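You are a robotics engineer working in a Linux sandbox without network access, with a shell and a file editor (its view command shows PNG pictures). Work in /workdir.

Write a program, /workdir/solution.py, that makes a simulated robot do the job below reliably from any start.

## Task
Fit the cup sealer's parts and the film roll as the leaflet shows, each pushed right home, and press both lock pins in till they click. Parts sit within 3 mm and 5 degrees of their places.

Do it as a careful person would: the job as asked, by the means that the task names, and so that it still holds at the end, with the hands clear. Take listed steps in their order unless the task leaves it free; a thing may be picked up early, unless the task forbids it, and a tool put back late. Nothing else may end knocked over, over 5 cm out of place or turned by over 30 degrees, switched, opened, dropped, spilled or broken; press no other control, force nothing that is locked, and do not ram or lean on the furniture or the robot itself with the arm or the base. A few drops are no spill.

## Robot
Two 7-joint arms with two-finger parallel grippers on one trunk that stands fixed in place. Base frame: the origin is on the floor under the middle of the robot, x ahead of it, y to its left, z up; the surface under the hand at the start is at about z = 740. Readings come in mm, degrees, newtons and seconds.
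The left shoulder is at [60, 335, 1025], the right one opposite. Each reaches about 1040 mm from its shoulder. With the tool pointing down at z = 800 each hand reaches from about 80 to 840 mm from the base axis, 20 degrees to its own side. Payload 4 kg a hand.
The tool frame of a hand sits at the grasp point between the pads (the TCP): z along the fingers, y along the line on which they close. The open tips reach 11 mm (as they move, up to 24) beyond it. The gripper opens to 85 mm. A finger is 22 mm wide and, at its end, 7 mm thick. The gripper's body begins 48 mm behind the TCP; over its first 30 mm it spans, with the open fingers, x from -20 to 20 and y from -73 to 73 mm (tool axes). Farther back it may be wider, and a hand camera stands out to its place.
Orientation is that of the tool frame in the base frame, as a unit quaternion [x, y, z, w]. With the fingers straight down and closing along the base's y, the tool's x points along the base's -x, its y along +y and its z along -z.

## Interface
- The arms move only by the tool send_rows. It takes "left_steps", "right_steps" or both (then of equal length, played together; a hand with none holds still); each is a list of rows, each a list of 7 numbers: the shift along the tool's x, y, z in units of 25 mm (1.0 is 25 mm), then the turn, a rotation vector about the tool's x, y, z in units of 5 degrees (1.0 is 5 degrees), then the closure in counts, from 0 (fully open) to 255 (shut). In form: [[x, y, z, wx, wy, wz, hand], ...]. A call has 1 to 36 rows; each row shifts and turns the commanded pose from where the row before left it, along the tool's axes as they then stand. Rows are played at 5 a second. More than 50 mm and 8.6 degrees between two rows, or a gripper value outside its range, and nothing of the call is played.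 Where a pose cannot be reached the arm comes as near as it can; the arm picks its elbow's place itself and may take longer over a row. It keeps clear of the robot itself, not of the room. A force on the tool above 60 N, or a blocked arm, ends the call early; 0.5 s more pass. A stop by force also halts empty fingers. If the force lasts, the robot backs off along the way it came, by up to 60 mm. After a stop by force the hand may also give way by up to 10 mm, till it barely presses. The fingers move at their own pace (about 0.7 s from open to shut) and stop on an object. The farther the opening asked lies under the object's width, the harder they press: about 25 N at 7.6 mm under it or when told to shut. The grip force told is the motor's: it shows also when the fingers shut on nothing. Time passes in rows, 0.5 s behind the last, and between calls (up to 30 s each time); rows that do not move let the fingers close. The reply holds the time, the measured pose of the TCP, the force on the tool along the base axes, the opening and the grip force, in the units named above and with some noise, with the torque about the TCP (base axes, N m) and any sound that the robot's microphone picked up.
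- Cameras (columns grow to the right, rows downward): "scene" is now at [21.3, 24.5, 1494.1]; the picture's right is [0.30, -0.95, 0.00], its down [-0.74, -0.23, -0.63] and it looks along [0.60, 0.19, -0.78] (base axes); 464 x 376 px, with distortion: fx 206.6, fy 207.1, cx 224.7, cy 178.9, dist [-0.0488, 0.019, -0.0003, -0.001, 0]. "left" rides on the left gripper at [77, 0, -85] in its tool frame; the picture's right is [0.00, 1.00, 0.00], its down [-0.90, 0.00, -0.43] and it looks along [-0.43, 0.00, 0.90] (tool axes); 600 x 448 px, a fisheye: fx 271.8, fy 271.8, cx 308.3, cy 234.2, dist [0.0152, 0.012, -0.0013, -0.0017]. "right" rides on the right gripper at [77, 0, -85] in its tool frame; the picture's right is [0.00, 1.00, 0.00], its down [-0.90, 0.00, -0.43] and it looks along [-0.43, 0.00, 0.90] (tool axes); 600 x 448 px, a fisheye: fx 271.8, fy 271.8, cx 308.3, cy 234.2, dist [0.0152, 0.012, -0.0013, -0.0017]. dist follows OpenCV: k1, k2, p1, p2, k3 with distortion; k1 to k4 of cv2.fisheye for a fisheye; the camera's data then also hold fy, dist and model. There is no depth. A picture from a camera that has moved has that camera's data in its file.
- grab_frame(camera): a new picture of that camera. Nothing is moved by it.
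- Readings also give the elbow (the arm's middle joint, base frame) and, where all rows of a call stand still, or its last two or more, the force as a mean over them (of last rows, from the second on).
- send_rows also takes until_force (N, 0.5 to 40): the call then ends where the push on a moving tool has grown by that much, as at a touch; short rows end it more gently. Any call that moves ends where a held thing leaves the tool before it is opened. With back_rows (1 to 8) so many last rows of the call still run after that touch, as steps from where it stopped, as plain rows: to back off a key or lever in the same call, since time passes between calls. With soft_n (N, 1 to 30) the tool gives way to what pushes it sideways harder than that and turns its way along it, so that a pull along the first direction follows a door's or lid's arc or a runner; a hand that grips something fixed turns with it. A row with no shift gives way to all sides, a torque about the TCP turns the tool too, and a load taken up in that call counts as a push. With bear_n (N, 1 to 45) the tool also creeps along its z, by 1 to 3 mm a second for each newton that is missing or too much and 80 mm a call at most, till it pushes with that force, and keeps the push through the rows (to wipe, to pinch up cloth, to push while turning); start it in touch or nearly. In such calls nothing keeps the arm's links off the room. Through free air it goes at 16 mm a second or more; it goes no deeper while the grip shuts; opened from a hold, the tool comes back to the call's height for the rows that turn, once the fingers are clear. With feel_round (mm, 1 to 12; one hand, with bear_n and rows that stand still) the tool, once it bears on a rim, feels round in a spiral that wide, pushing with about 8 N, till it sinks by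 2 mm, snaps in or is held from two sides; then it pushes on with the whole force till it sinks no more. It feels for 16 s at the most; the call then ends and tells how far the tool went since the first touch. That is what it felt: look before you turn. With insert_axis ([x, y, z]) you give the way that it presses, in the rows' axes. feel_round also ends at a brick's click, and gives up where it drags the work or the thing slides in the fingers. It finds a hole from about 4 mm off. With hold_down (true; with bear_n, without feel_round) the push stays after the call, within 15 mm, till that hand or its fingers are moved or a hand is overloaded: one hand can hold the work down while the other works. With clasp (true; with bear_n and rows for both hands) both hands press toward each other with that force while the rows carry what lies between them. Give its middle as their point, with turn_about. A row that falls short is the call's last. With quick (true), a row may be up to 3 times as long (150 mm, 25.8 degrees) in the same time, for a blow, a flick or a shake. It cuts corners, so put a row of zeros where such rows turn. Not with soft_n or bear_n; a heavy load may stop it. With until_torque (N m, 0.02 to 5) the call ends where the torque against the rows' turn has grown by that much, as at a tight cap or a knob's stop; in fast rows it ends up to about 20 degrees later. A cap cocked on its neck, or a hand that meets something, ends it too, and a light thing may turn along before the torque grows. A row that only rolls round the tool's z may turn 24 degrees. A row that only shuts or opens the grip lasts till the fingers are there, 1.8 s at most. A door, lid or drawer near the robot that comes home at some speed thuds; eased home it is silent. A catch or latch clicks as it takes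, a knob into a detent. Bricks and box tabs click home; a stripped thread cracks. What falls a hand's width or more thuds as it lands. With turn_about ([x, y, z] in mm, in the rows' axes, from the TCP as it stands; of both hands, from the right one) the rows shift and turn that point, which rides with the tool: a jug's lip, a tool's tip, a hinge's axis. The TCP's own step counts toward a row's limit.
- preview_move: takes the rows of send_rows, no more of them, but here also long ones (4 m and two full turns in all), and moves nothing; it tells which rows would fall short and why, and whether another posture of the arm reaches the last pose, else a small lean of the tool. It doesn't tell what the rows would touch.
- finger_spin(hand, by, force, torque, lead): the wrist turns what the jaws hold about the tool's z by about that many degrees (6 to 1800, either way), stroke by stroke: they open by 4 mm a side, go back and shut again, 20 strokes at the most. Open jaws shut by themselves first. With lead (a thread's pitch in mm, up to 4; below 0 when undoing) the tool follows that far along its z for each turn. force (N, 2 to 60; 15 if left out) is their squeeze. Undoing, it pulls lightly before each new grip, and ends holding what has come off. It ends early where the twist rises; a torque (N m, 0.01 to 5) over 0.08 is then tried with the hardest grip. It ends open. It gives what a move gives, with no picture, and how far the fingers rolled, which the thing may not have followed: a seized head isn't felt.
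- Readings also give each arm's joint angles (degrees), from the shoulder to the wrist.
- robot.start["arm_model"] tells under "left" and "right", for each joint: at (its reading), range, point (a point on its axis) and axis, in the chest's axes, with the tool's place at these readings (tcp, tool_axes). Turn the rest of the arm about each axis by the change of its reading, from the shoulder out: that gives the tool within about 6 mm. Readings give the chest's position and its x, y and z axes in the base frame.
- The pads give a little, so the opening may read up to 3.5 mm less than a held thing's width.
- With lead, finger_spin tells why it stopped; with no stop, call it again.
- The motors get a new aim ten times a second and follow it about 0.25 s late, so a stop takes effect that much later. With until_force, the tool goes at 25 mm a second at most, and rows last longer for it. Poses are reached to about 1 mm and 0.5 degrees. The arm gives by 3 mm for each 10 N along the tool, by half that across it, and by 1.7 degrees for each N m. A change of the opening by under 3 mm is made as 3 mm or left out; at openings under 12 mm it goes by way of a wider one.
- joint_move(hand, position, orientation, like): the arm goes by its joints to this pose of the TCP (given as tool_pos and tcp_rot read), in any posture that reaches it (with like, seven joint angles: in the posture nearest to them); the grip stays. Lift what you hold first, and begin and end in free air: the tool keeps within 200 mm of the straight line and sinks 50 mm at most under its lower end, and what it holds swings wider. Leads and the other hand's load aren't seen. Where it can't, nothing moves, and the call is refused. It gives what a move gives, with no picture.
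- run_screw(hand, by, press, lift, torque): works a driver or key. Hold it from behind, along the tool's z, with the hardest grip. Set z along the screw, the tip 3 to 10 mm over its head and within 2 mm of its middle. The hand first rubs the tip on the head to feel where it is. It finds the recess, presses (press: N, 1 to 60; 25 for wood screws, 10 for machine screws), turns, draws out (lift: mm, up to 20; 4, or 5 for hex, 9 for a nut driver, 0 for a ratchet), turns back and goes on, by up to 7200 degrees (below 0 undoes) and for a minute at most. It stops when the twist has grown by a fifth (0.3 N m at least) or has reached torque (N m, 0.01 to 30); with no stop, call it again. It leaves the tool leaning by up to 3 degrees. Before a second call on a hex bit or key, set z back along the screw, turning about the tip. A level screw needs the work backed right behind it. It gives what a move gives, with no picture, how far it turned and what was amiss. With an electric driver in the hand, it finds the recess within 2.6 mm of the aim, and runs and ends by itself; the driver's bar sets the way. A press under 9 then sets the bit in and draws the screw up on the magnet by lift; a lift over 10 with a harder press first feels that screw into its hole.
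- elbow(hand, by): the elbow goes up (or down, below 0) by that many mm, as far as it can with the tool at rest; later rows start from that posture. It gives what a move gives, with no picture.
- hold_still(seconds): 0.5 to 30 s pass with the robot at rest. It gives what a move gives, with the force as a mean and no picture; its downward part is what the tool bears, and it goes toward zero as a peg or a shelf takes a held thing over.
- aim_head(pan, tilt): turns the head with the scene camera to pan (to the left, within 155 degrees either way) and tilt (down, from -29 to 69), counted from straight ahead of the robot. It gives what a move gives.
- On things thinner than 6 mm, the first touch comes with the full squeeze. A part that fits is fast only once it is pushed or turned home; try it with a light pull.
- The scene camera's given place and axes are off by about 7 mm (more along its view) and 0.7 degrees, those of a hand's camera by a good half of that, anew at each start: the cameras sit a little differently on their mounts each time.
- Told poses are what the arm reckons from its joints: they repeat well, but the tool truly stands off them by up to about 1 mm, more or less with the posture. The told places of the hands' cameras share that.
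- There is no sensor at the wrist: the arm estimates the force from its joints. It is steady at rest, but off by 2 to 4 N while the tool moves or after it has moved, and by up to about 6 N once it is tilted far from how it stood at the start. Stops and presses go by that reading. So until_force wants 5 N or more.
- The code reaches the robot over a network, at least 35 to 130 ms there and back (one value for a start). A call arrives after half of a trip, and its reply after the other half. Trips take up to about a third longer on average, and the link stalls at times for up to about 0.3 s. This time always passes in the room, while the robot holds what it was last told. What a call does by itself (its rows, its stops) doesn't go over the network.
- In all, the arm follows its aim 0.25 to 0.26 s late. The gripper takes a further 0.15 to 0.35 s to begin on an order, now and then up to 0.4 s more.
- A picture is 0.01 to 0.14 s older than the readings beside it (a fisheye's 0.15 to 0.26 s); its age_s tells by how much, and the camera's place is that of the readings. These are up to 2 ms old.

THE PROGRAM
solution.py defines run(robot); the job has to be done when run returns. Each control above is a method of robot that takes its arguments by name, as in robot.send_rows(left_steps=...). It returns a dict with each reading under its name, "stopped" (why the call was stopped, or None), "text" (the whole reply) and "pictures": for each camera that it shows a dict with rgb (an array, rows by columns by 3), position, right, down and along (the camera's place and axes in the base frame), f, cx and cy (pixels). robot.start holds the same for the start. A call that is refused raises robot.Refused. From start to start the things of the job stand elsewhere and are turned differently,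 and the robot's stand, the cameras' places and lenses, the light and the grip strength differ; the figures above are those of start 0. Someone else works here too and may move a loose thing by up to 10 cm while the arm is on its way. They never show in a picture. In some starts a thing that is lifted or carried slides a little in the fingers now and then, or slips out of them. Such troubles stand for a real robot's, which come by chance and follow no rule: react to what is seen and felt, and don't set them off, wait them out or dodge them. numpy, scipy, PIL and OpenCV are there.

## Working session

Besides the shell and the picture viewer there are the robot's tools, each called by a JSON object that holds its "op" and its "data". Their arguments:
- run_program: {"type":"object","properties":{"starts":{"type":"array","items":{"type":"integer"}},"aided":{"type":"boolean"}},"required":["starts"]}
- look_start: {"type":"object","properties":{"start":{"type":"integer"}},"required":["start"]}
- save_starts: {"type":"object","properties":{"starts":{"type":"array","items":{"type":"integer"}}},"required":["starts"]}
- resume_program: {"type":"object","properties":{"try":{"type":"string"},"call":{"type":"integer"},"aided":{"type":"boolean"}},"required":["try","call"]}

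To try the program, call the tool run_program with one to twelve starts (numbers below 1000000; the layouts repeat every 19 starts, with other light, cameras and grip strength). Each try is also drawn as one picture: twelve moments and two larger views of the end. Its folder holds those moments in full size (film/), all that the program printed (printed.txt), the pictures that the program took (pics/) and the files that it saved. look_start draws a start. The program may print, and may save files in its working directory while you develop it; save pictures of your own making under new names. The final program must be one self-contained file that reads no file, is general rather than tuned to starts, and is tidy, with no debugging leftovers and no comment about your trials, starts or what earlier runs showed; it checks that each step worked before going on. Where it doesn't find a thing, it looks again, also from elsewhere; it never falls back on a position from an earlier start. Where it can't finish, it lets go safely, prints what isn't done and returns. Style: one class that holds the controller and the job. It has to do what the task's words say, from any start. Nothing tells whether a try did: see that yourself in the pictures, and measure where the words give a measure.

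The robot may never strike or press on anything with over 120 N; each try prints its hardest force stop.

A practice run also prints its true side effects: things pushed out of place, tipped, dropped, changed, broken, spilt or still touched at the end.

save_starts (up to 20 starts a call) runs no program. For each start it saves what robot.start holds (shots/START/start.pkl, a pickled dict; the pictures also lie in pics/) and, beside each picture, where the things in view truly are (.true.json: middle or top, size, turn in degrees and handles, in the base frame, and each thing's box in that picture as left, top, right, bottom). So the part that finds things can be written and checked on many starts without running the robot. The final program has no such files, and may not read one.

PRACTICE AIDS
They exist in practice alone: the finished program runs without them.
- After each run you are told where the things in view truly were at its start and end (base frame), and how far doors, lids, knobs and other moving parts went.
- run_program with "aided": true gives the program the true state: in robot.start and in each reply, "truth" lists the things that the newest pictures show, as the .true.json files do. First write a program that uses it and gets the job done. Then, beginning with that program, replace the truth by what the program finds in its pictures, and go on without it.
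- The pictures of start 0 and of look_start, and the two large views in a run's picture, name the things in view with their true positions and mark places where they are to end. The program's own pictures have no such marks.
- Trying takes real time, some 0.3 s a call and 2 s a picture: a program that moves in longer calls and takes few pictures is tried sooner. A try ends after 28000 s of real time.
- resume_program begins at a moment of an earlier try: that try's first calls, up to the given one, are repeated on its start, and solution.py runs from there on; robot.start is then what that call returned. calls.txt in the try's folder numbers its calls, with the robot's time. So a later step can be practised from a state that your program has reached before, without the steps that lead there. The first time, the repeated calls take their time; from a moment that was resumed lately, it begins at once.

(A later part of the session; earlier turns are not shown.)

```bash
cd /workdir/dev; cat p6_fit.py
```

```text
    # ---- keeping track of things

    def track(self, thing, views, before):
        """Measures a loose thing anew and gives how clearly the last picture shows it.

        If that is much less clearly than before, the thing counts as missing."""
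        floor, upright, reaches = lowest(thing.kind, thing.pose), thing.pose[2, 2] > 0.9, (14, 8, 5, 3, 2)
        solids = PARTS[thing.kind][2 * (upright and thing.kind == "pin"):]  # its shank then mirrors the table
        tries = [(self.refine(thing, solids, views, reaches, floor - level, 0.5, 0.2), 0.015 * abs(floor - level) / len(views))
                 for level in (TABLE_Z, TABLE_Z + TRAY_FLOOR)]
        if not (upright and thing.kind in ("roller", "pin")):
            tries.append((self.refine(thing, solids, views, reaches, 0, 2, 2), 0.15))
        T, fit = max(tries, key=lambda one: agreement(one[0][1]) - one[1])[0]
        if agreement(fit, -1) < max(0.28, 0.5 * before) and fit.points[-1] > 12:
            self.reject(thing)
            raise RuntimeError(f"the {thing.kind} is no longer where it was seen")
        thing.pose = T
        return agreement(fit, -1)

    def side_views(self, hand, thing):
        """Pictures of a part that lies, from both its sides: only so does its height show."""
        middle, across = carry(thing.pose, PARTS[thing.kind][-1].middle), unit(cross(thing.pose[:3, 2], Z))
        views = [self.view_from(hand, middle, side * across + 1.4 * Z, 230) for side in (-1, 1)]
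        return [view for view in views if view]

    def forget(self, thing):
        self.loose, self.last_seen = [other for other in self.loose if other is not thing], thing.pose[:2, 3]

    def reject(self, thing):
        self.forget(thing)
        self.rejected.append(thing)

    def doubt_sealer(self):
        self.sealer_state = "doubtful"
        raise RuntimeError("the sealer may have been shifted")

    def track_sealer(self, views, load=()):
        """Measures the sealer anew, for pushes may shift it; gives its pose as these pictures' arm reckons it."""
        fit = self.fit_sealer(views, self.sealer, (0.6, 0.6, 0.4, 0.05, 0.05, 0.12), (6, 4, 3, 2), load)
        least = 0.25 * (fit.points.max() > 100) if self.sealer_state == "checked" else 0.5
        if max(agreement(fit, i) for i in range(len(views))) < least:
            self.doubt_sealer()
        seen = self.sealer @ twist(fit.x)
        self.sealer = self.sealer @ twist(fit.x * (1, 1, 0, 0, 0, 1))
        return seen

    def load(self, hand, side_views=()):
        held, into_tool = self.held[hand], inverse(self.tool(hand))
        return Load([CAMERA_MOUNT @ self.mounts[hand]] + [into_tool @ self.eye(view) for view in side_views], PARTS[held.kind],
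                    held.pose, held.grasp.hold, [(solids, into_tool @ T) for solids, T in self.bodies()])

    def look_across(self, hand):
        """A picture of a held part by the other hand, as nearly along the way from pad to pad as can be; or None."""
        held, other, T = self.held[hand], HANDS[hand == "left"], self.tool(hand)
        marks = carry(T @ held.pose, balls_of(PARTS[held.kind])[:, :3])
        middle, own = marks.mean(0), carry_balls(T[None], self.balls(hand)[:len(hand_balls(0))])[0]
        own = np.vstack([own, link_balls(joint_frames(self.arms[hand], self.joints(hand))[0])[0]])
        offsets, costs = [], []
        for way in (heading(a, rise) for a in range(0, 360, 20) for rise in (0, 20, 40, 60)):
            for distance in (260, 340, 430) if abs(way @ T[:3, 1]) > 0.55 else ():
                eye = middle + distance * way
                hidden = behind_balls(own, eye, marks)
                for solids, place in self.bodies():
                    hidden |= blocked(solids, carry(inverse(place), eye), carry(inverse(place), marks))
                if hidden.mean() < 0.6:
                    offsets.append(distance * way)
                    costs.append(100 * (1 - abs(way @ T[:3, 1]) + hidden.mean()) + distance / 4)
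        view = self.view_of_point(other, middle, offsets, costs, range(0, 360, 90))
        self.park(other)
        return view

    def track_held(self, hand, view):
        """Measures anew how the held part sits in the fingers, and gives its slide since the last look.

        Where the hand's own camera leaves a doubt, the other hand looks at it too."""
        held = self.held[hand]
        if held.kind == "pin" and not held.doubted:  # it is too small and shiny to be seen well, and finds its hole by touch
            return np.zeros(7)
        least = {"pan": 7, "pin": 2}.get(held.kind, 3)
        slide, clear = seek_slide([view], self.load(hand), least)
        if held.doubted or clear < 0.3 or (slide.any() and (clear < 0.6 or held.kind == "roller")):
            side, held.doubted = self.look_across(hand), False
            if side:
                slide, clear = seek_slide([view, side], self.load(hand, [side]), least)
        if clear < (0.35 if slide.any() else 0.2):
            if self.regripped or held.kind == "pin":
                return np.zeros(7)
            held.firm = False
            raise RuntimeError(f"the {held.kind} is not to be made out between the fingers")
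        held.pose = slid(self.load(hand), slide).pose
        return slide

    # ---- planning a step

    def pick_paths(self, thing, grasp):
        """The tool's ways down to a thing for each of its turns, and the room that the hand has on them."""
        ends = np.array([thing.pose @ turn(Z, spin) @ grasp.pose for spin in SPINS[thing.kind]])
        paths = np.array([shift(z=z) @ ends for z in (100, 70, 40, 20, 0)]).swapaxes(0, 1)
        floor = lowest(thing.kind, thing.pose)
        room = np.minimum(self.tool_room(finger_balls(grasp.opening), paths, self.bodies(thing), floor - 12),
                          self.tool_room(BODY_BALLS, paths, self.bodies())).min(1)
        return Paths(paths, np.where(self.tool_room(finger_balls(grasp.width), ends, [], floor) > 0, room, -1))

    def fit_paths(self, step, way, short, grip, opening, part=None):
        """The tool's ways to a part's place and off it again for each of its turns, and the room on them."""
        end = way[-1] + step.out * (short - step.out @ way[-1])
        corners = [pose(offset) for offset in (*way, end, end + LIFT_OFF * step.home[:3, 2])]
        places = self.sealer @ np.array(corners[:1] + [T for A, B in zip(corners, corners[1:]) for T in line(A, B, 30)]) @ step.home
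        paths = np.array([places @ turn(Z, spin) @ grip for spin in FIT_SPINS[step.kind]])
        bodies = self.bodies(part)
        beside = bodies[:-len(self.machine(part))]
        room = np.full(len(paths), self.tool_room(balls_of(PARTS[step.kind]), places, beside, 0).min())
        for k in range(len(places) - 1, -1, -1):
            left = room > 2
            room[left] = np.min([room[left], self.tool_room(BODY_BALLS, paths[left, k], bodies),
                                 self.tool_room(finger_balls(opening), paths[left, k], bodies) + 3], 0)
        if step.kind != "roll":
            return Paths(paths, room)
        lever = cross(carry(places[0], PARTS["roll"][0].middle) - paths[:, 0, :3, 3], paths[:, 0, :3, 1])[:, 2]
        return Paths(paths, room, 0.05 * np.maximum(np.abs(lever) - 25, 0) ** 2)  # its weight would twist it between the pads

    def best_of(self, hand, groups, least=5):
        """For groups of paths: each group's best path as its cost, its index and its posture."""
        paths, room, extra = (np.concatenate(a) for a in zip(*((g.poses, g.room, g.cost + 0 * g.room) for g in groups)))
        free = room > least
        q, cost = np.zeros((len(paths), 7)), np.full(len(paths), np.inf)
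        q[free], cost[free] = self.postures_for(hand, paths[free])
        cost = (cost + extra + 3 * np.maximum(16 - room, 0)).reshape(len(groups), -1)
        return [(c.min(), c.argmin(), qs[c.argmin()]) for c, qs in zip(cost, q.reshape(len(groups), -1, 7))]

    def picks(self, thing):
        """The best way to pick a thing for each hand and each of its grasps, by their indices, that allow of one."""
        grasps = GRASPS[thing.kind]
        paths = [self.pick_paths(thing, grasp) for grasp in grasps]
        return {(hand, i): Plan(grasps[i].cost + cost, thing, hand, grasps[i], SPINS[thing.kind][k], q)
                for hand in HANDS for i, (cost, k, q) in enumerate(self.best_of(hand, paths)) if np.isfinite(cost)}

    def plans(self, step):
        """The ways in which a hand can pick one of the loose parts for a step and then fit it, best first."""
        things, grasps = [thing for thing in self.loose if thing.kind == step.kind], GRASPS[step.kind]
        picks, found = [(i, plan) for thing in things for (_, i), plan in self.picks(thing).items()], []
        gone = things[0] if len(things) == 1 else None
        for way, short, extra in approaches(step):
            paths = {i: self.fit_paths(step, way, short, grasps[i].pose, slack_grip(grasps[i]), gone) for i in dict(picks)}
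            for hand in HANDS:
                tried = sorted({i for i, plan in picks if plan.hand == hand})
                bests = self.best_of(hand, [paths[i] for i in tried]) if tried else ()
                costs = {i: best[0] + extra for i, best in zip(tried, bests)}
                found += [plan._replace(cost=plan.cost + costs[i]) for i, plan in picks
                          if plan.hand == hand and np.isfinite(costs[i])]
            if found and min(plan.cost for plan in found) < 90:
                break
        return sorted(found, key=lambda plan: plan.cost)

    # ---- handling a part

    def pick(self, plan):
        """Goes down to a loose part, watching it on the way, grips it and lifts it."""
        thing, hand, grasp = plan.thing, plan.hand, plan.grasp
        self.park(HANDS[hand == "left"])
        self.set_grip(hand, grasp.opening)
        views = self.side_views(hand, thing) if thing.pose[2, 2] < 0.9 else []
        if not self.travel(hand, plan.posture):
            raise RuntimeError(f"the {hand} hand finds no way to the {thing.kind}")
        above, clear = self.tool(hand), 0
        try:
            for height in (45, 14, 0):
                views.append(self.picture(hand))
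                clear = self.track(thing, views, clear)
                goal = thing.pose @ turn(Z, plan.spin) @ grasp.pose
                change = untwist(inverse(above) @ shift(z=100) @ goal)
                if np.linalg.norm(change[:3]) > 14 or np.linalg.norm(change[3:]) > 8:
                    raise RuntimeError(f"the {thing.kind} stands otherwise than planned for")
                self.settle_at(hand, shift(z=height) @ goal)
            self.set_grip(hand, 0)
            if not max(grasp.width - 4, 0.5 * grasp.width) < self.opening(hand) < grasp.width + 4:
                self.reject(thing)
                self.set_grip(hand, grasp.opening)
                raise RuntimeError(f"the fingers did not close on the {thing.kind} as they should")
            self.forget(thing)
            self.held[hand] = SimpleNamespace(kind=thing.kind, width=self.opening(hand), grasp=grasp, pose=inverse(grasp.pose),
                                              origin=thing.pose @ turn(Z, plan.spin), posture=plan.posture, firm=True, doubted=False)
            settling = fit_load([self.picture(hand)], self.load(hand), (0.7, 0.7, 0.2, 0.1), (4, 3, 2))
            self.held[hand].pose = slid(self.load(hand), settling * (thing.kind != "pin")).pose
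        finally:
            self.nudge(hand, 40 * Z, 8)
            self.nudge(hand, Z * max(above[2, 3] - self.tool(hand)[2, 3], 0), 15)
        if self.track_held(hand, self.picture(hand))[1] > (3.5 if thing.kind in ("outer disc", "ring") else 6):
            self.held[hand].firm = False
            raise RuntimeError(f"the {thing.kind} has sunk in the fingers")

    def let_go(self, hand, away, sag=0.0):
        """Opens the fingers, follows the part down as far as it may sag, and draws them back."""
        held, self.held[hand] = self.held[hand], None
        self.set_grip(hand, slack_grip(held.grasp))
        if sag:
            self.nudge(hand, -sag * Z, 2)
        self.nudge(hand, LIFT_OFF * away, 5)

    def put_back(self, hand):
        """Sets the held part down where it was taken from."""
        held, self.regripped = self.held[hand], True
        grasp = held.grasp._replace(pose=inverse(held.pose), opening=slack_grip(held.grasp))
        cost, i, posture = self.best_of(hand, [self.pick_paths(SimpleNamespace(kind=held.kind, pose=held.origin), grasp)], 2)[0]
        spin, posture = (SPINS[held.kind][i], posture) if np.isfinite(cost) else (0, held.posture)
        if not self.travel(hand, posture):
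            raise RuntimeError(f"the {hand} hand finds no way to put the {held.kind} back")
        above = self.tool(hand)
        self.track_held(hand, self.picture(hand))
        goal = held.origin @ turn(Z, spin) @ inverse(held.pose)
        self.glide(hand, shift(z=85) @ goal, 6, until_force=9)
        rim = {"roller": PEG, "pin": SOCKET}.get(held.kind, 0) * (held.origin[2, 2] > 0.9)
        if not self.press(hand, goal, Z, PEG + 7, 4, 8) and rim:
            self.settle_at(hand, shift(z=PEG + 7) @ goal)
            self.enter(hand, goal, Z, rim)
        for pace in (2, 1):
            self.press(hand, goal, Z, -8, pace, 6)
        self.loose.append(SimpleNamespace(kind=held.kind, pose=held.origin @ turn(Z, spin)))
        self.let_go(hand, Z)
        self.glide(hand, above, 12)

    def rearrange(self, step, thing):
        """Sets a loose part down so that it can be picked for its step: turned round, or where its like stood at first."""
        was, picks = thing.pose, self.picks(thing)
        places = [was] + [T for kind, T in self.first_places if kind == thing.kind]
        for T in [T for place in places for T in (place, turned_round(thing.kind, place))][1:]:
            thing.pose = T
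            free = self.tool_room(balls_of(PARTS[thing.kind]), T[None], self.bodies(thing), 0)[0] > 3
            pairs = [(picks[key], put) for key, put in self.picks(thing).items() if key in picks] if free else []
            useful, thing.pose = pairs and self.plans(step), was
            if useful:
                pick, put = min(pairs, key=lambda pair: pair[0].cost + pair[1].cost)
                self.pick(pick)
                self.held[pick.hand].origin, self.held[pick.hand].posture = T @ turn(Z, put.spin), put.posture
                return self.put_back(pick.hand)

    def place(self, hand, step):
        """Brings the held part before its place, lines it up by sight, slides it on and lets go.

        Tells whether it was felt to come home; None if it slid in the fingers and was drawn back."""
        held, options = self.held[hand], []
        for way, short, extra in approaches(step):
            cost, i, q = self.best_of(hand, [self.fit_paths(step, way, short, inverse(held.pose), slack_grip(held.grasp))], 2)[0]
            options.append((cost + extra, way, short, FIT_SPINS[step.kind][i], q))
        for cost, way, short, spin, posture in sorted(options, key=lambda option: option[0]):
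            if np.isfinite(cost) and self.travel(hand, posture):
                break
        else:
            raise RuntimeError(f"the {hand} hand finds no way to the place of the {step.name}")
        sealer, views, trail, entered = self.sealer, [], [self.tool(hand)], False
        free = way[:-1] if step.kind == "pan" else way

        def goal(offset):
            return sealer @ pose(offset) @ step.home @ turn(Z, spin) @ inverse(held.pose)

        try:
            for offset in (*free[1:], free[-1]):
                views.append(self.picture(hand))
                was = held.pose
                if self.track_held(hand, views[-1]).any():
                    if step.kind == "pan":
                        trail = [T @ was @ inverse(held.pose) for T in trail]
                    return None
                sealer = self.track_sealer(views, [(PARTS[held.kind], T @ held.pose) for T in trail])
                self.settle_at(hand, goal(offset))
                trail.append(self.tool(hand))
            home, out = goal((0, 0, 0)), sealer[:3, :3] @ step.out
            if step.kind == "pan":
                entered = self.lay_down(hand, goal(way[-1] * (1, 1, 0)))
            else:
                entered = self.enter(hand, home, out, step.travel)
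            if not entered:
                raise RuntimeError(f"the {step.kind} does not find its way in")
            felt = self.slide_home(hand, step, home, out, short)
            left = self.short_of(hand, home, out) * (not felt)
            least, most = SAFELY_ON.get(step.kind, (-np.inf, step.travel - 25))
            if not (least < left < most and self.borne(hand)) and self.draw_back(hand, trail[-1]):
                raise RuntimeError(f"the {step.kind} does not go in as it should")
            self.fitted[step.name] = SimpleNamespace(kind=step.kind, pose=pose(max(left, 0) * step.out) @ step.home)
            self.let_go(hand, sealer[:3, :3] @ step.home[:3, 2], 3.5 * (step.kind == "roll"))
            trail = [goal(way[0])]
            if left < -6 and step.kind != "pin":
                self.doubt_sealer()
            return felt
        except RuntimeError:
            held.doubted = self.sealer_state != "doubtful"
            if entered and not self.held[hand] and step.name not in self.fitted:  # it has slipped out, but may have stayed on
                left = np.clip(self.short_of(hand, home, out), 0, step.travel)
                self.fitted[step.name] = SimpleNamespace(kind=step.kind, pose=pose(left * step.out) @ step.home)
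            raise
        finally:
            for T in trail[::-1]:
                self.glide(hand, T, 12)

    def borne(self, hand):
        """Tells whether the sealer bears the held part; only a roller is thin enough to pass beside its shaft."""
        if self.held[hand].kind != "roller":
            return True
        start = self.tool(hand)
        stopped = self.nudge(hand, -10 * Z, 1, until_force=7) or (start - self.tool(hand))[2, 3] < 5
        self.glide(hand, start, 3)
        return bool(stopped)

    def draw_back(self, hand, goal):
        """Takes the held part out again, unless it sticks so that the sealer would come along."""
        return not all(self.glide(hand, goal, 3, until_force=7) for _ in range(3))

    def short_of(self, hand, home, out):
        return (self.tool(hand)[:3, 3] - home[:3, 3]) @ out

    def press(self, hand, home, out, short, pace, limit):
        """Moves against the way out till the tool is so far short of home; tells whether a force stopped it first."""
        left = self.short_of(hand, home, out) - short
        return left > 0.5 and bool(self.nudge(hand, -left * out, pace, until_force=limit))

    def enter(self, hand, home, out, rim):
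        """Gets the held part past the rim that lies so far short of home; if it meets that, it tries all round."""
        spacing, depth, enough = (1.3, 12, 7) if self.held[hand].kind == "pin" else (2.5, 7, 5)
        across = aimed((0, 0, 0), out, X + Z)[:3, :3] * spacing
        for i, probe in enumerate(PROBES):
            if i > 1:
                self.nudge(hand, 3.5 * out)
                self.glide(hand, pose(across @ probe + out * max(self.short_of(hand, home, out), rim - 2)) @ home, 4)
            if not self.press(hand, home, out, rim - depth, 1 if i else 1.5, 6) or self.short_of(hand, home, out) < rim - enough:
                return True
        return False

    def lay_down(self, hand, down):
        """Lowers the held pan between its rails till it just clears the base."""
        if not self.enter(hand, down, Z, RAIL_Z - BASE_Z):
            return False
        self.press(hand, down, Z, -4, 1, 5)
        self.nudge(hand, 0.7 * Z)
        return True

    def ease(self, hand, unloaded):
        """Gives way to a load on the tool, above all to one that would lift the light sealer."""
        for _ in range(2):
            load = self.force(hand) - unloaded
            excess = load - np.clip(load, (-3, -3, -1.5), (3, 3, 4))
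            if np.linalg.norm(excess) > 0.7:
                self.nudge(hand, 0.2 * excess + 0.2 * unit(excess))

    def slide_home(self, hand, step, home, out, short=0):
        """Drives a part on till it is so far short of its place; with none, tells whether it was felt to stop there."""
        firm = PIN_PUSH if step.kind == "pin" else SLIDE_PUSH
        first, last, unloaded, stuck = self.short_of(hand, home, out), max(short, 6), self.force(hand), False
        for mark in np.linspace(first, last, int(max(first - last, 0) / 35) + 2)[1:]:
            for pace in (4, 2, 2):
                stuck = self.press(hand, home, out, mark, pace, firm)
                self.ease(hand, unloaded)
                if not stuck:
                    break
            if stuck:
                break
        if short or (stuck and self.short_of(hand, home, out) > 9):
            return False
        for _ in range(2):
            stopped = self.press(hand, home, out, -6 - firm, 1.3, firm)
            if step.kind == "pin" and self.clicked:
                return True
            if not stopped or self.short_of(hand, home, out) < 2.5:
                return stopped and self.short_of(hand, home, out) > -4
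        return False

    def bring_hand(self, groups, grasps):
        """Brings a hand to the start of the best path in some groups, one for each grasp; gives its choices, or None."""
        options = [(cost + grasp.cost + 30 * (self.tool(hand)[2, 3] > HIGH - 20), hand, grasp, i, q) for hand in HANDS
                   for grasp, (cost, i, q) in zip(grasps, self.best_of(hand, groups)) if np.isfinite(cost)]
        for _, hand, grasp, i, posture in sorted(options, key=lambda option: option[0])[:3]:
            self.park(HANDS[hand == "left"])
            self.set_grip(hand, grasp.opening)
            if self.travel(hand, posture):
                return hand, grasp, i
        return None

    def push(self, step):
        """Pushes a part home with the finger tips; tells whether it was felt home, or None if no hand gets at it."""
        part, pushes = self.fitted[step.name], PUSHES[step.kind]
        for run_up in (30, 10):
            start = step.out * (max((part.pose - step.home)[:3, 3] @ step.out, step.travel - pushes[0].pose[2, 3] + 15) + run_up)
            chosen = self.bring_hand([self.fit_paths(step, [start], 0, push.pose, push.opening, part) for push in pushes], pushes)
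            if chosen:
                break
        else:
            return None
        hand, push, spin = chosen[0], chosen[1], FIT_SPINS[step.kind][chosen[2]]
        sealer = self.track_sealer([self.picture(hand)])
        home, out = sealer @ step.home @ turn(Z, spin) @ push.pose, sealer[:3, :3] @ step.out
        before = pose(sealer[:3, :3] @ start) @ home
        self.settle_at(hand, before)
        try:
            felt, left = self.slide_home(hand, step, home, out), self.short_of(hand, home, out)
            part.pose = pose(max(left, 0) * (not felt) * step.out) @ step.home
        finally:
            self.glide(hand, before, 10)
        if left > -8:
            return felt
        self.find_sealer_again()  # either it has given way, or nothing was there to be pushed
        if np.linalg.norm(((self.sealer - sealer) @ step.home)[:3, 3]) < 4:
            del self.fitted[step.name]
            raise RuntimeError(f"the {step.kind} is not on the sealer")
        return True

    def make_room(self):
        """If the leaflet stands before the spindles, draws the sealer's front a little toward the robot by its ring holder."""
        lanes = [chain((x, SPINDLE_TIP, SPINDLE_Z), (x, SPINDLE_TIP - 300, SPINDLE_Z), 5) for x in (-SPINDLE_X, SPINDLE_X)]
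        if self.sealer_turned or clearance(carry_balls(self.sealer[None], np.vstack(lanes)), self.fixtures, 100)[0] > 75:
            return
        side = -np.sign(self.sealer[0, 0])
        corners = [self.sealer @ shift(side * x, HOLDER_Y, HOLDER_Z + z) for x, z in ((0, 35), (0, -16), (30, -16), (95, -16))]
        groups = []
        for hook in HOOKS:
            paths = np.array([[corner @ turn(Z, spin) @ hook.pose for corner in corners] for spin in range(0, 360, 30)])
            groups.append(Paths(paths, self.tool_room(hand_balls(0), paths[:, :3], self.bodies()).min(1) + 5))
        chosen = self.bring_hand(groups, HOOKS)
        if chosen:
            hand, start = chosen[0], self.tool(chosen[0])
            self.settle_at(hand, shift(z=-51) @ start)
            self.sealer_turned, self.sealer_state = True, "doubtful"
            self.nudge(hand, (corners[3] - corners[1])[:3, 3], 3, until_force=25)
            self.nudge(hand, (corners[1] - corners[2])[:3, 3], 6)
            self.nudge(hand, 75 * Z)
            self.sealer = self.sealer @ shift(y=150) @ turn(Z, 13 * side) @ shift(y=-150)
            self.find_sealer_again()

    # ---- the job

    def seat(self, step, felt):
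        """Sees to it that a part is right home; one on a shaft may have followed the fingers as they let go."""
        if felt and (step.kind in ("pan", "ring", "pin")):
            return
        pushed = self.push(step)
        if not (felt if pushed is None else pushed):
            raise RuntimeError("it is not right home")

    def fetch(self, step, tried):
        """Picks up a part for a step, not by the ways tried already if there are others; gives the hand."""
        if step.kind == "ring":
            self.make_room()
        if self.missing():
            self.look_again()
        plans, things = self.plans(step), [thing for thing in self.loose if thing.kind == step.kind]
        for thing in things:
            if not plans and thing.kind in ("roller", "roll") and thing.pose[2, 2] < 0.9:  # their ends are alike
                thing.pose = thing.pose @ pose(2 * PARTS[thing.kind][0].middle) @ turn(X, 180)
                plans = self.plans(step)
            if not plans:
                self.rearrange(step, thing)
                plans = self.plans(step)
        if not plans:
            for thing in [thing for thing in self.loose if thing.kind == step.kind]:
                self.reject(thing)
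            raise RuntimeError("no hand finds a way to pick it and fit it")
        plan = min(plans, key=lambda p: p.cost + 15 * tried.count((p.hand, id(p.grasp))))
        tried.append((plan.hand, id(plan.grasp)))
        self.pick(plan)
        return plan.hand

    def complete(self, step):
        """Does a step, taking it up again after troubles; tells whether it is done."""
        tried, setbacks, felt = [], 0, False
        self.sealer_state, self.clicked, self.regripped = "known", False, False
        for _ in range(12):
            try:
                if self.sealer_state == "doubtful":
                    self.find_sealer_again()
                hand = next((hand for hand in HANDS if self.held[hand]), None)
                if hand and (setbacks > 1.5 or not self.held[hand].firm):
                    self.put_back(hand)
                    hand = None
                if step.name not in self.fitted:
                    if hand is None:
                        hand, setbacks = self.fetch(step, tried), 0
                    felt = False
                    felt = self.place(hand, step)
                    setbacks += 0.4 * (felt is None)
                if step.name in self.fitted:
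                    self.seat(step, felt)
                    return True
            except RuntimeError as trouble:
                print(f"{step.name}: {trouble}")
                setbacks += self.sealer_state != "doubtful"
        return False

    def run(self):
        to_do = list(STEPS)
        try:
            self.survey()
            while to_do and self.complete(to_do[0]):
                to_do.pop(0)
            for hand in HANDS:
                if self.held[hand]:
                    self.put_back(hand)
            for hand in HANDS:
                self.park(hand)
        except RuntimeError as trouble:
            print(trouble)
        print("Not done: " + ", ".join(step.name for step in to_do) if to_do else "All parts are fitted.")


def run(robot):
    SealerAssembly(robot).run()
```

```bash
cd /workdir/dev; cat d_common.py d_side.py; cat /tmp/lr.py; cat tr.py; cat fake.py | head -80
```

```text
import time, pickle, os, traceback
_LOG=open('log.txt','a',buffering=1)
_print=print
def print(*a,**k): _print(*a,**k,file=_LOG)
np.set_printoptions(precision=2, suppress=True, linewidth=200)
KIND={'cup sealer':'sealer','drip pan':'pan','cup ring':'ring','guide roller':'roller','inner reel disc':'inner disc','sealing film roll':'roll','outer reel disc':'outer disc','take-up spool':'spool','lock pin':'pin'}
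def true_things(now):
    tr=now.get('truth') or []; tr=tr['things'] if isinstance(tr,dict) else tr; out=[]
    for t in tr:
        if t['name'] not in KIND: continue
        c=t['centre']; T=pose((c[0],c[1],t['foot_top_z'][0]))@turn(Z,t['yaw'])
        if t['tilt']>45: T=pose(c)@turn(Z,t['yaw']-90)@turn(Y,90)@shift(0,0,-22.5)
        out.append(SimpleNamespace(kind=KIND[t['name']],pose=T))
    return out
MID={'pan':(0,0,9),'ring':(0,0,11),'roller':(0,0,67.5),'inner disc':(0,0,37.5),'roll':(0,0,65),'outer disc':(0,0,21.5),'spool':(0,0,76.5),'pin':(0,0,22.5)}
class Counting:
    def __init__(s,robot,n=0): s.r=robot; s.n=n; s.start=robot.start; s.Refused=robot.Refused; s.t=0
    def __getattr__(s,name):
        f=getattr(s.r,name)
        def g(**k):
            s.n+=1; t=time.time()
            try: return f(**k)
            except s.Refused as e: print('   REFUSED',name,e); raise
            finally: s.t+=time.time()-t
        return g
_fit=fit_outlines; FITS=[]
def fit_outlines(sights,sigma,reaches=(10,6,3,2),start=None):
    f=_fit(sights,sigma,reaches,start); FITS.append(f); del FITS[:-60]; return f
_seek=seek_slide; SEEK=[]
def seek_slide(v,l,m):
    r=_seek(v,l,m); SEEK.append(r); return r
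def fs(f): return f'{f.x} {agreement(f):.2f}/{f.points.sum()}'
PICNO={}
import weakref
def freeze(o):
    if isinstance(o,View) and id(o.rgb) in PICNO and PICNO[id(o.rgb)][1]() is o.rgb: o=o._replace(rgb=PICNO[id(o.rgb)][0])
    if isinstance(o,tuple) and hasattr(o,'_fields'): return ('__nt',type(o).__name__,[freeze(a) for a in o])
    if isinstance(o,SimpleNamespace): return ('__ns',freeze(o.__dict__))
    if isinstance(o,(list,tuple)): return type(o)(freeze(a) for a in o)
    if isinstance(o,dict): return {k:freeze(a) for k,a in o.items()}
    return o
def thaw(o):
    if isinstance(o,tuple) and len(o) and isinstance(o[0],str) and o[0]=='__nt': return globals()[o[1]](*[thaw(a) for a in o[2]])
    if isinstance(o,tuple) and len(o) and isinstance(o[0],str) and o[0]=='__ns': return SimpleNamespace(**thaw(o[1]))
    if isinstance(o,(list,tuple)): return type(o)(thaw(a) for a in o)
    if isinstance(o,dict): return {k:thaw(a) for k,a in o.items()}
    return o
class Dev(SealerAssembly):
    def __init__(s,robot,state=None):
        s.npic=0
        if state:
            s.__dict__.update(thaw(pickle.load(open(state,'rb')))); s.robot=Counting(robot,s.robot); s.now=robot.start; s.npic=0
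        else: super().__init__(Counting(robot))
        s.t0=time.time(); s.quiet=False
    def log(s,*a): print(f'[{s.robot.n} {s.now["clock"]:.0f}s]',*a)
    def state(s):
        d={k:v for k,v in s.__dict__.items() if k not in('now','first_views','own')}; d['robot']=s.robot.n; return d
    def save(s,name):
        pickle.dump(freeze(s.state()),open(f'state_{name}.pkl','wb')); s.log('SAVED',name,f'real {time.time()-s.t0:.0f}s robot {s.robot.t:.0f}s')
    def rec(s,name,*args):
        d=s.state(); d['now']={k:v for k,v in s.now.items() if k not in('pictures','text','arm_model')}
        with open('trace.pkl','ab') as f: pickle.dump(freeze((name,d,args)),f)
    def view_at(s,c,taken):
        v=super().view_at(c,taken); PICNO[id(v.rgb)]=((c,np.asarray(taken['position']).round(1).tolist(),s.npic),weakref.ref(v.rgb)); s.npic+=1; return v
    def call(s,control,**k):
        try: return super().call(control,**k)
        finally:
            r=s.now['stopped']; h=k.get('hand') or ('left' if 'left_steps' in k else 'right')
            extra={a:b for a,b in s.now.items() if not a.startswith(('left','right','chest','head','stopped')) and a not in('text','pictures','clock','stopped','truth','stops so far') and b}
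            if r or extra or k.get('until_force',9) not in(8,9):
                rows=np.array(k.get(h+'_steps',[[0]*7])); F=s.force(h)@(s.sealer[:3,:3] if s.sealer is not None else np.eye(3))
                s.log('   ',control[:4],h[0],f'{np.linalg.norm(rows[:,:3].sum(0))*25:.1f}mm',{a[:7]:b for a,b in k.items() if 'steps' not in a and a not in('like','position','orientation','hand','insert_axis')},'F',F.round(1),'at',carry(inverse(s.sealer),s.tool(h)[:3,3]).round(1) if s.sealer is not None else '',f'o {s.opening(h):.1f}','STOP '+str(r)[11:80].replace('the force on the tool changed by as much as was asked','')[:50] if r else '',extra or '')
    def set_grip(s,h,o):
        super().set_grip(h,o)
        if o==0: s.log('  grip',h,s.opening(h),s.now[h+'_grasp_force'])
    def find_sealer(s,views):
        s.rec('find_sealer',views); super().find_sealer(views)
    def fit_mounts(s,views,T):
        if len(views)>6: s.rec('fit_mounts',views,T)
        r=super().fit_mounts(views,T); f=FITS[-1]; s.log('mounts',len(views),f'{r[2]:.2f}',untwist(r[0])[[0,1,2,5]],*((f.x[6:12],f.x[12:],(f.hits/(f.points+1))) if len(views)>6 else ())); return r
    def find_parts(s,views,*a):
        s.rec('find_parts',views,*a); n=len(s.loose); t=time.time(); super().find_parts(views,*a)
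        s.log('found',' | '.join(f'{t.kind} {t.pose[:3,3].round().astype(int)}{"" if t.pose[2,2]>.9 else " LYING"} {t.clear:.2f}' for t in s.loose[n:]),'missing',s.missing(),f'{time.time()-t:.0f}s','leaflet',[untwist(T)[[0,1,5]] for o,T in s.fixtures])
    def track(s,thing,views,before):
        s.rec('track',thing,views); was=thing.pose
        try: return super().track(thing,views,before)
        finally: s.log('  track',thing.kind,(thing.pose-was)[:3,3].round(1),'at',thing.pose[:3,3].round(1),*[f'{agreement(f):.2f}' for f in FITS[-3:]],FITS[-1].points,'err',s.err(thing.kind,thing.pose))
    def err(s,kind,T,R=np.eye(3)):
        tr=s.now.get('truth') or []; tr=tr['things'] if isinstance(tr,dict) else tr
        c=carry(T,MID[kind]); tt=[t for t in tr if KIND.get(t['name'])==kind]
        if not tt: return ''
        t=min(tt,key=lambda t:np.linalg.norm(t['centre']-c)); return f"{((t['centre']-c)@R).round(1)} {t['tilt']-angle(T[:3,2],Z):.0f}"
    def track_sealer(s,views,load=()):
        s.rec('track_sealer',views,load); FITS.clear()
        try: return super().track_sealer(views,load)
        finally: s.log('  sealer',*[f'{f.x[[0,1,2,5]].round(1)} {agreement(f):.2f}/{f.points.sum()}' for f in FITS])
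    def find_sealer_again(s):
        super().find_sealer_again(); s.log('  SEALER AGAIN',untwist(s.sealer)[[0,1,5]],*[f'{agreement(f):.2f}' for f in FITS[-4:]])
    def track_held(s,h,view):
        s.rec('track_held',h,view); SEEK.clear(); s.own=view
        try: return super().track_held(h,view)
        finally:
            if s.held[h]: s.log('  held',*[f'{x[:4].round(1) if x.any() else ""}{c:.2f}' for x,c in SEEK],'true-est',s.err(s.held[h].kind,s.tool(h)@s.held[h].pose,s.tool(h)[:3,:3]))
    def look_across(s,h):
        t=time.time(); c=s.now['clock']; v=super().look_across(h); s.rec('across',h,s.own,v); held=s.held[h]
        if v: w=v.pose[:3,3]-carry(s.tool(h)@held.pose,MID[held.kind]); s.log('  ACROSS',f'dist {np.linalg.norm(w):.0f} along y {abs(unit(w)@s.tool(h)[:3,1]):.2f} {s.now["clock"]-c:.0f}s')
        else: s.log('  ACROSS none')
        return v
    def enter(s,h,home,out,rim):
        s.log('  enter rim',rim,'left %.1f'%s.short_of(h,home,out)); n=s.robot.n; r=super().enter(h,home,out,rim); s.log('  entered',r,s.robot.n-n) if s.robot.n>n+1 else 0; return r
    def slide_home(s,h,step,home,out,short=0):
        r=super().slide_home(h,step,home,out,short); s.log('  slid',step.name,'short',short,'left %.1f'%s.short_of(h,home,out),'felt',r); return r
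    def push(s,step):
        s.log('  PUSH',step.name); r=super().push(step); s.log('  pushed',r); return r
    def ease(s,h,f):
        n=s.robot.n; l=s.force(h)-f; super().ease(h,f)
        if s.robot.n>n: s.log('  EASED',l.round(1),'->',(s.force(h)-f).round(1))
    def draw_back(s,h,g):
        r=super().draw_back(h,g); s.log('  DRAWN BACK',r); return r
    def rearrange(s,step,t):
        s.log('  REARRANGE'); super().rearrange(step,t)
    def put_back(s,h):
        s.log('  PUT BACK'); super().put_back(h)
    def plans(s,step):
        t=time.time(); o=super().plans(step)
        if o: p=o[0]; g=p.grasp.pose; s.log(f'PLAN {step.name} {p.hand} cost {p.cost:.0f} tilt {angle(g[:3,2],-Z):.0f} w {p.grasp.width} cam {"up" if g[2,0]>0.01 else "dn"} n={len(o)} {time.time()-t:.1f}s')
        return o
    def route(s,h,goal,*a):
        t=time.time(); w=super().route(h,goal,*a)
        if w is None or time.time()-t>5 or s.room(h,np.array([s.joints(h),goal])).min()<3: s.log('  route',h,w and len(w),s.room(h,np.array([s.joints(h),goal])),f'{time.time()-t:.1f}s')
        return w
    def complete(s,step):
        s.save([a.name for a in STEPS].index(step.name)); r=super().complete(step); s.log('DONE' if r else 'FAILED',step.name); return r
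def run(robot):
    d=Dev(robot)
    try: d.run()
    except Exception: print(traceback.format_exc()); _print(traceback.format_exc()[-300:])
    _print(''.join(dict.fromkeys(l for l in open('log.txt') if not l.startswith('[')))[:600])

import re
_m=re.search(r'start(\d+)',os.getcwd()); START=int(_m.group(1)) if _m else -1
print('[start]',START)
class Dev(Dev):
    dropped=(); rng=np.random.default_rng(abs(START))
    def place(s,h,step):
        held=s.held[h]
        if START==59 and not getattr(held,'shown',0) and step.name not in s.dropped:
            s.dropped+=(step.name,); r=s.rng
            x=np.array([r.uniform(-3,3),r.uniform(0,5),r.choice((-1,1))*r.uniform(0,7),0])*((0,0,.6,0) if held.kind=='pan' else (.5,.5,1,0) if held.kind=='ring' else 1)
            H=held.grasp.hold; held.pose=H@inverse(shift(x[0],0,x[1])@turn(Y,x[2]))@inverse(H)@held.pose; s.log('  FAKE SLIDE',x[:3].round(1))
        held.shown=1
        return super().place(h,step)
    def nudge(s,h,offset,step=10.,**k):
        held=s.held[h]; name=next((a.name for a in STEPS if a.name not in s.fitted),'')
        if 100<=START<=110 and held and step==8 and name not in s.dropped:
            s.dropped+=(name,); hard=START%2==0 and name in (('left guide roller','film roll') if START%4==0 else ('right guide roller','take-up spool'))
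            super().nudge(h,(45 if hard else 24 if held.kind=='roller' else 30)*Z,8)
            if hard: s.glide(h,s.tool(h)@turn(Y,{'roller':12}.get(held.kind,38)*np.sign(s.tool(h)[2,0])),12)
            s.held[h]=None; s.set_grip(h,held.grasp.opening); s.call('hold_still',seconds=1); s.log('  DROPPED',name,hard)
            super().nudge(h,10*Z,8); s.set_grip(h,0)
            raise RuntimeError('dropped on purpose')
        return super().nudge(h,offset,step,**k)
exec(open('/workdir/dev/tr.py').read())
from multiprocessing import Pool
def one(a):
    run,n=a
    e=[e for e in trace(run) if e[0]=='find_parts' and e[1]['robot']==n][0]
    _,j,a=entry(run,e); j.rejected=[]; views=a[0]; area=a[1] if len(a)>1 else TABLE; t0=time.time()
    tt=[t for t in truths(j) if t['name']=='guide roller' and t['tilt']>45 and t['centre'][2]<800]
    places=grid(*area,TABLE_Z+3,3); places=places[clearance(np.insert(places+8*Z,3,0,1)[:,None],j.bodies())>0]
    poses=scan(views,[j.eye(v) for v in views],PARTS['roller'],None,FALLEN['roller'],places,3); out=[]
    d=[np.linalg.norm(carry(T,MID['roller'])-tt[0]['centre']) for T in poses]
    for T in distinct([T for T in poses[:60] if not j.overlaps(SimpleNamespace(kind='roller',pose=T))],6,14,45):
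        th=SimpleNamespace(kind='roller',pose=T); th.pose,fit=j.refine(th,PARTS['roller'],views,(6,4,3,2))
        sh=[agreement(j.refine(SimpleNamespace(kind='roller',pose=th.pose@shift(z=z)),PARTS['roller'],views,(2,))[1]) for z in (-135,135)]
        out.append(f"{np.linalg.norm(carry(th.pose,MID['roller'])-tt[0]['centre']):.0f}:{agreement(fit):.2f}/{sh[0]:.2f},{sh[1]:.2f}")
    return f"{run[9:]} {n} {len(views)} rank {next((i for i,x in enumerate(d) if x<12),None)} {' '.join(out)} {time.time()-t0:.0f}s"
with Pool(2) as p:
    for r in p.imap(one,[('019_start100',n) for n in (340,402,541,586,598,354,553,575)]+[('019_start121',310)]): print(r)
# offline loader for trace.pkl of a run
import json,pickle,sys,time,glob,os
os.chdir('/tmp')
exec(''.join(open(f'/workdir/dev/{f}.py').read() for f in ('p1_geom','p2_vis','p3_models','p4_job','p5_find','p6_fit','d_common')))
print=_print
np.set_printoptions(precision=1,suppress=True,linewidth=170)
sys.path.insert(0,'/workdir/dev')
from mont import mont
_P={}
def pics(run):
    if run not in _P:
        _P[run]=[(f[:-5]+'.png',json.load(open(f))) for f in sorted(glob.glob(f'/workdir/runs/{run}/pics/*.json')) if 'true' not in f]
    return _P[run]
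def fill(run,o):
    if isinstance(o,View):
        if isinstance(o.rgb,tuple):
            c,p,n=o.rgb
            cand=[(abs(i-n),f,j) for i,(f,j) in enumerate(pics(run)) if f.endswith(c+'.png') and np.abs(np.array(j['position'])-p).max()<0.11]
            _,f,j=min(cand,key=lambda a:a[0]); j=dict(j,rgb=cv2.imread(f)[...,::-1],model='fisheye' if o.fisheye else 'x',dist=o.dist)
            v=o._replace(rgb=view_of(c,j,o.balls).rgb); NAMES[id(v.rgb)]=(os.path.basename(f),v.rgb); return v
        return o
    if isinstance(o,(list,tuple)) and not hasattr(o,'_fields'): return type(o)(fill(run,a) for a in o)
    return o
NAMES={}; ALPHA=[0.0]
def rigid(v):
    if v.camera=='scene': return v
    b=v.balls[np.abs(v.balls[:,3]-19)<1e-6]; b=b[:3] if v.camera=='left' else b[-3:]
    R=v.pose[:3,:3]@CAMERA_MOUNT[:3,:3].T; at=b[:,:3].mean(0)+R@(CAMERA_MOUNT[:3,3]+(0,0,66)); assert np.linalg.norm(at-v.pose[:3,3])<4,(at,v.pose)
    return v._replace(pose=pose(at+ALPHA[0]*(v.pose[:3,3]-at),v.pose[:3,:3]))
def trace(run):
    out=[]
    with open(f'/workdir/runs/{run}/trace.pkl','rb') as f:
        while True:
            try: out.append(pickle.load(f))
            except EOFError: return out
def entry(run,e):
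    name,d,args=thaw(e); j=SealerAssembly.__new__(SealerAssembly); j.unseen=[]; j.__dict__.update(d); return name,j,fill(run,args)
def truths(j):
    tr=j.now.get('truth') or []; return tr['things'] if isinstance(tr,dict) else tr
def draw(view,eye,items,scale=2,gain=1.3):
    im=(255*np.clip(view.rgb/255,0,1)**(1/gain)).astype('u1')[...,::-1]; im=cv2.resize(im,None,fx=scale,fy=scale,interpolation=cv2.INTER_CUBIC)
    for solids,T,others,col in items:
        _,px,n,tint,_=outline(view,eye,solids,T,others)
        for p in px: cv2.circle(im,tuple(int(round(a)) for a in ((p+.5)*scale-.5)*8),8,col,-1,cv2.LINE_AA,3)
    return im
# kinematic stand-in for the robot: tests the planning only
import json,pickle,sys,time
exec(''.join(open(f'/workdir/dev/{f}.py').read() for f in ('p1_geom','p2_vis','p3_models','p4_job','p5_find','p6_fit','d_common')))
from off import truth,leaflet
print=_print
np.set_printoptions(precision=1,suppress=True,linewidth=170)
class Fake:
    class Refused(Exception): pass
    def __init__(s,n):
        s.start=dict(pickle.load(open(f'/workdir/shots/{n}/start.pkl','rb'))); s.st=dict(s.start); chest=pose(s.st['chest position'],np.transpose(s.st['chest axes']))
        s.arms={h:arm_from(s.st['arm_model'][h],chest) for h in HANDS}; s.job=None; s.worst=99
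    def setq(s,h,q):
        T=joint_frames(s.arms[h],q)[2][0]; s.st[h+'_joint angles']=q.tolist(); s.st[h+'_tool_pos']=T[:3,3].tolist(); s.st[h+'_tcp_rot']=Rotation.from_matrix(T[:3,:3]).as_quat().tolist()
    def joint_move(s,hand,position,orientation,like):
        s.st['stopped']=None; s.st['clock']+=0.6+np.abs(np.array(like)-s.st[hand+'_joint angles']).max()/17; s.setq(hand,np.array(like)); return dict(s.st)
    def hold_still(s,seconds): s.st['stopped']=None; s.st['clock']+=seconds+.5; return dict(s.st)
    def aim_head(s,**k): return dict(s.st)
    def send_rows(s,**k):
        s.st['stopped']='touch' if k.get('until_force') in(8,26) and np.linalg.norm((k.get('left_steps') or k['right_steps'])[0][:3])*25<1.31 else None
        if s.st['stopped']:
            for h in HANDS:
                if h+'_steps' in k: k[h+'_steps']=k[h+'_steps'][:4]
        for h in HANDS:
            if h+'_steps' in k:
                q=np.array([s.st[h+'_joint angles']]); T=joint_frames(s.arms[h],q)[2][0]
                for r in k[h+'_steps']:
                    assert np.linalg.norm(r[:3])<=2 and np.linalg.norm(r[3:6])<=(1.72 if np.abs(r[:5]).max()>1e-6 else 4.8),r
                    T=T@twist(np.array(r[:6])*(25,25,25,5,5,5)); q,m=follow(s.arms[h],q,T[None],3); s.st['clock']+=.2
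                    if m[0]>2 or slack(s.arms[h],q)[0]<-5: print('   !! row',m,slack(s.arms[h],q))
                s.setq(h,q[0]); s.st['clock']+=.6; o=85.4*(1-r[6]/255)
                s.st[h+'_opening']=s.width if r[6]==255 and s.width else o
        return dict(s.st)
    width=0
if __name__=='__main__':
  def fit_load(*a): return np.zeros(7)
  class F(Dev):
    def picture(s,c): s.call('hold_still',seconds=.5); s.pics+=1; s.eyes.append(carry(s.tool(c),CAMERA_MOUNT[:3,3])); return 1
    pics=0
    def save(s,n): pass
    def find_sealer(s,v): s.sealer=[T for k,T in tr if k=='sealer'][0]
    def find(s,*a): return [SimpleNamespace(pose=leaflet(n))]
    def find_parts(s,v,*a): s.loose=[SimpleNamespace(kind=k,pose=T) for k,T in tr if k!='sealer']; print(' surveyed',len(v),s.pics,s.now['clock'])
    def fit_mounts(s,v,T): return T,s.mounts,1
    def track(s,t,v,b): return 1
    def track_held(s,h,v):
        if os.environ.get('SIDE'):
            t=time.time(); c=s.now['clock']; s.eyes=[]; r=SealerAssembly.look_across(s,h); T=s.tool(h); held=s.held[h]
            if r: w=s.eyes[-1]-carry(T@held.pose,MID[held.kind]); s.res.append(f"{held.kind[:5]}:{np.linalg.norm(w):.0f}/{abs(unit(w)@T[:3,1])*10:.0f}")
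            else: s.res.append(held.kind[:5].upper()+':--')
        return np.zeros(7)
    res=[]; eyes=[]
    def borne(s,h): return True
    def find_sealer_again(s): s.sealer_state="checked"; [s.park(h) for h in HANDS]; print("  turned",untwist(s.sealer)[[0,1,5]])
    def track_sealer(s,v,l=()): return s.sealer
    def call(s,c,**k): return SealerAssembly.call(s,c,**k)
    def set_grip(s,h,o): SealerAssembly.set_grip(s,h,o)
    def enter(s,*a): return SealerAssembly.enter(s,*a)
    def slide_home(s,*a): return SealerAssembly.slide_home(s,*a)
    def pick(s,p):
        s.robot.r.width=p.grasp.width; e=untwist(inverse(joint_frames(s.arms[p.hand],p.posture)[2][0])@shift(z=100)@p.thing.pose@turn(Z,p.spin)@p.grasp.pose)
        if np.abs(e).max()>1: print("ERR",e,p.posture)
        super().pick(p)
    def push(s,step):
        s.robot.r.width=0; r=SealerAssembly.push(s,step)
        if not r: print('    PUSH',step.name,r)
        return r
    def seat(s,step,felt): return super().seat(step,felt and len(sys.argv)>0 and not os.environ.get('PUSH'))
    def log(s,*a):
        if a[0]!='DONE': Dev.log(s,*a)
  for n in map(int,sys.argv[1:]):
    print('layout',n); tr=truth(n); d=F(Fake(n))
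    try: d.run()
    except RuntimeError as e: print('CRASH',e)
    print('clock',d.now['clock'],'calls',d.robot.n,'pics',d.pics,*d.res); F.res=[]
```

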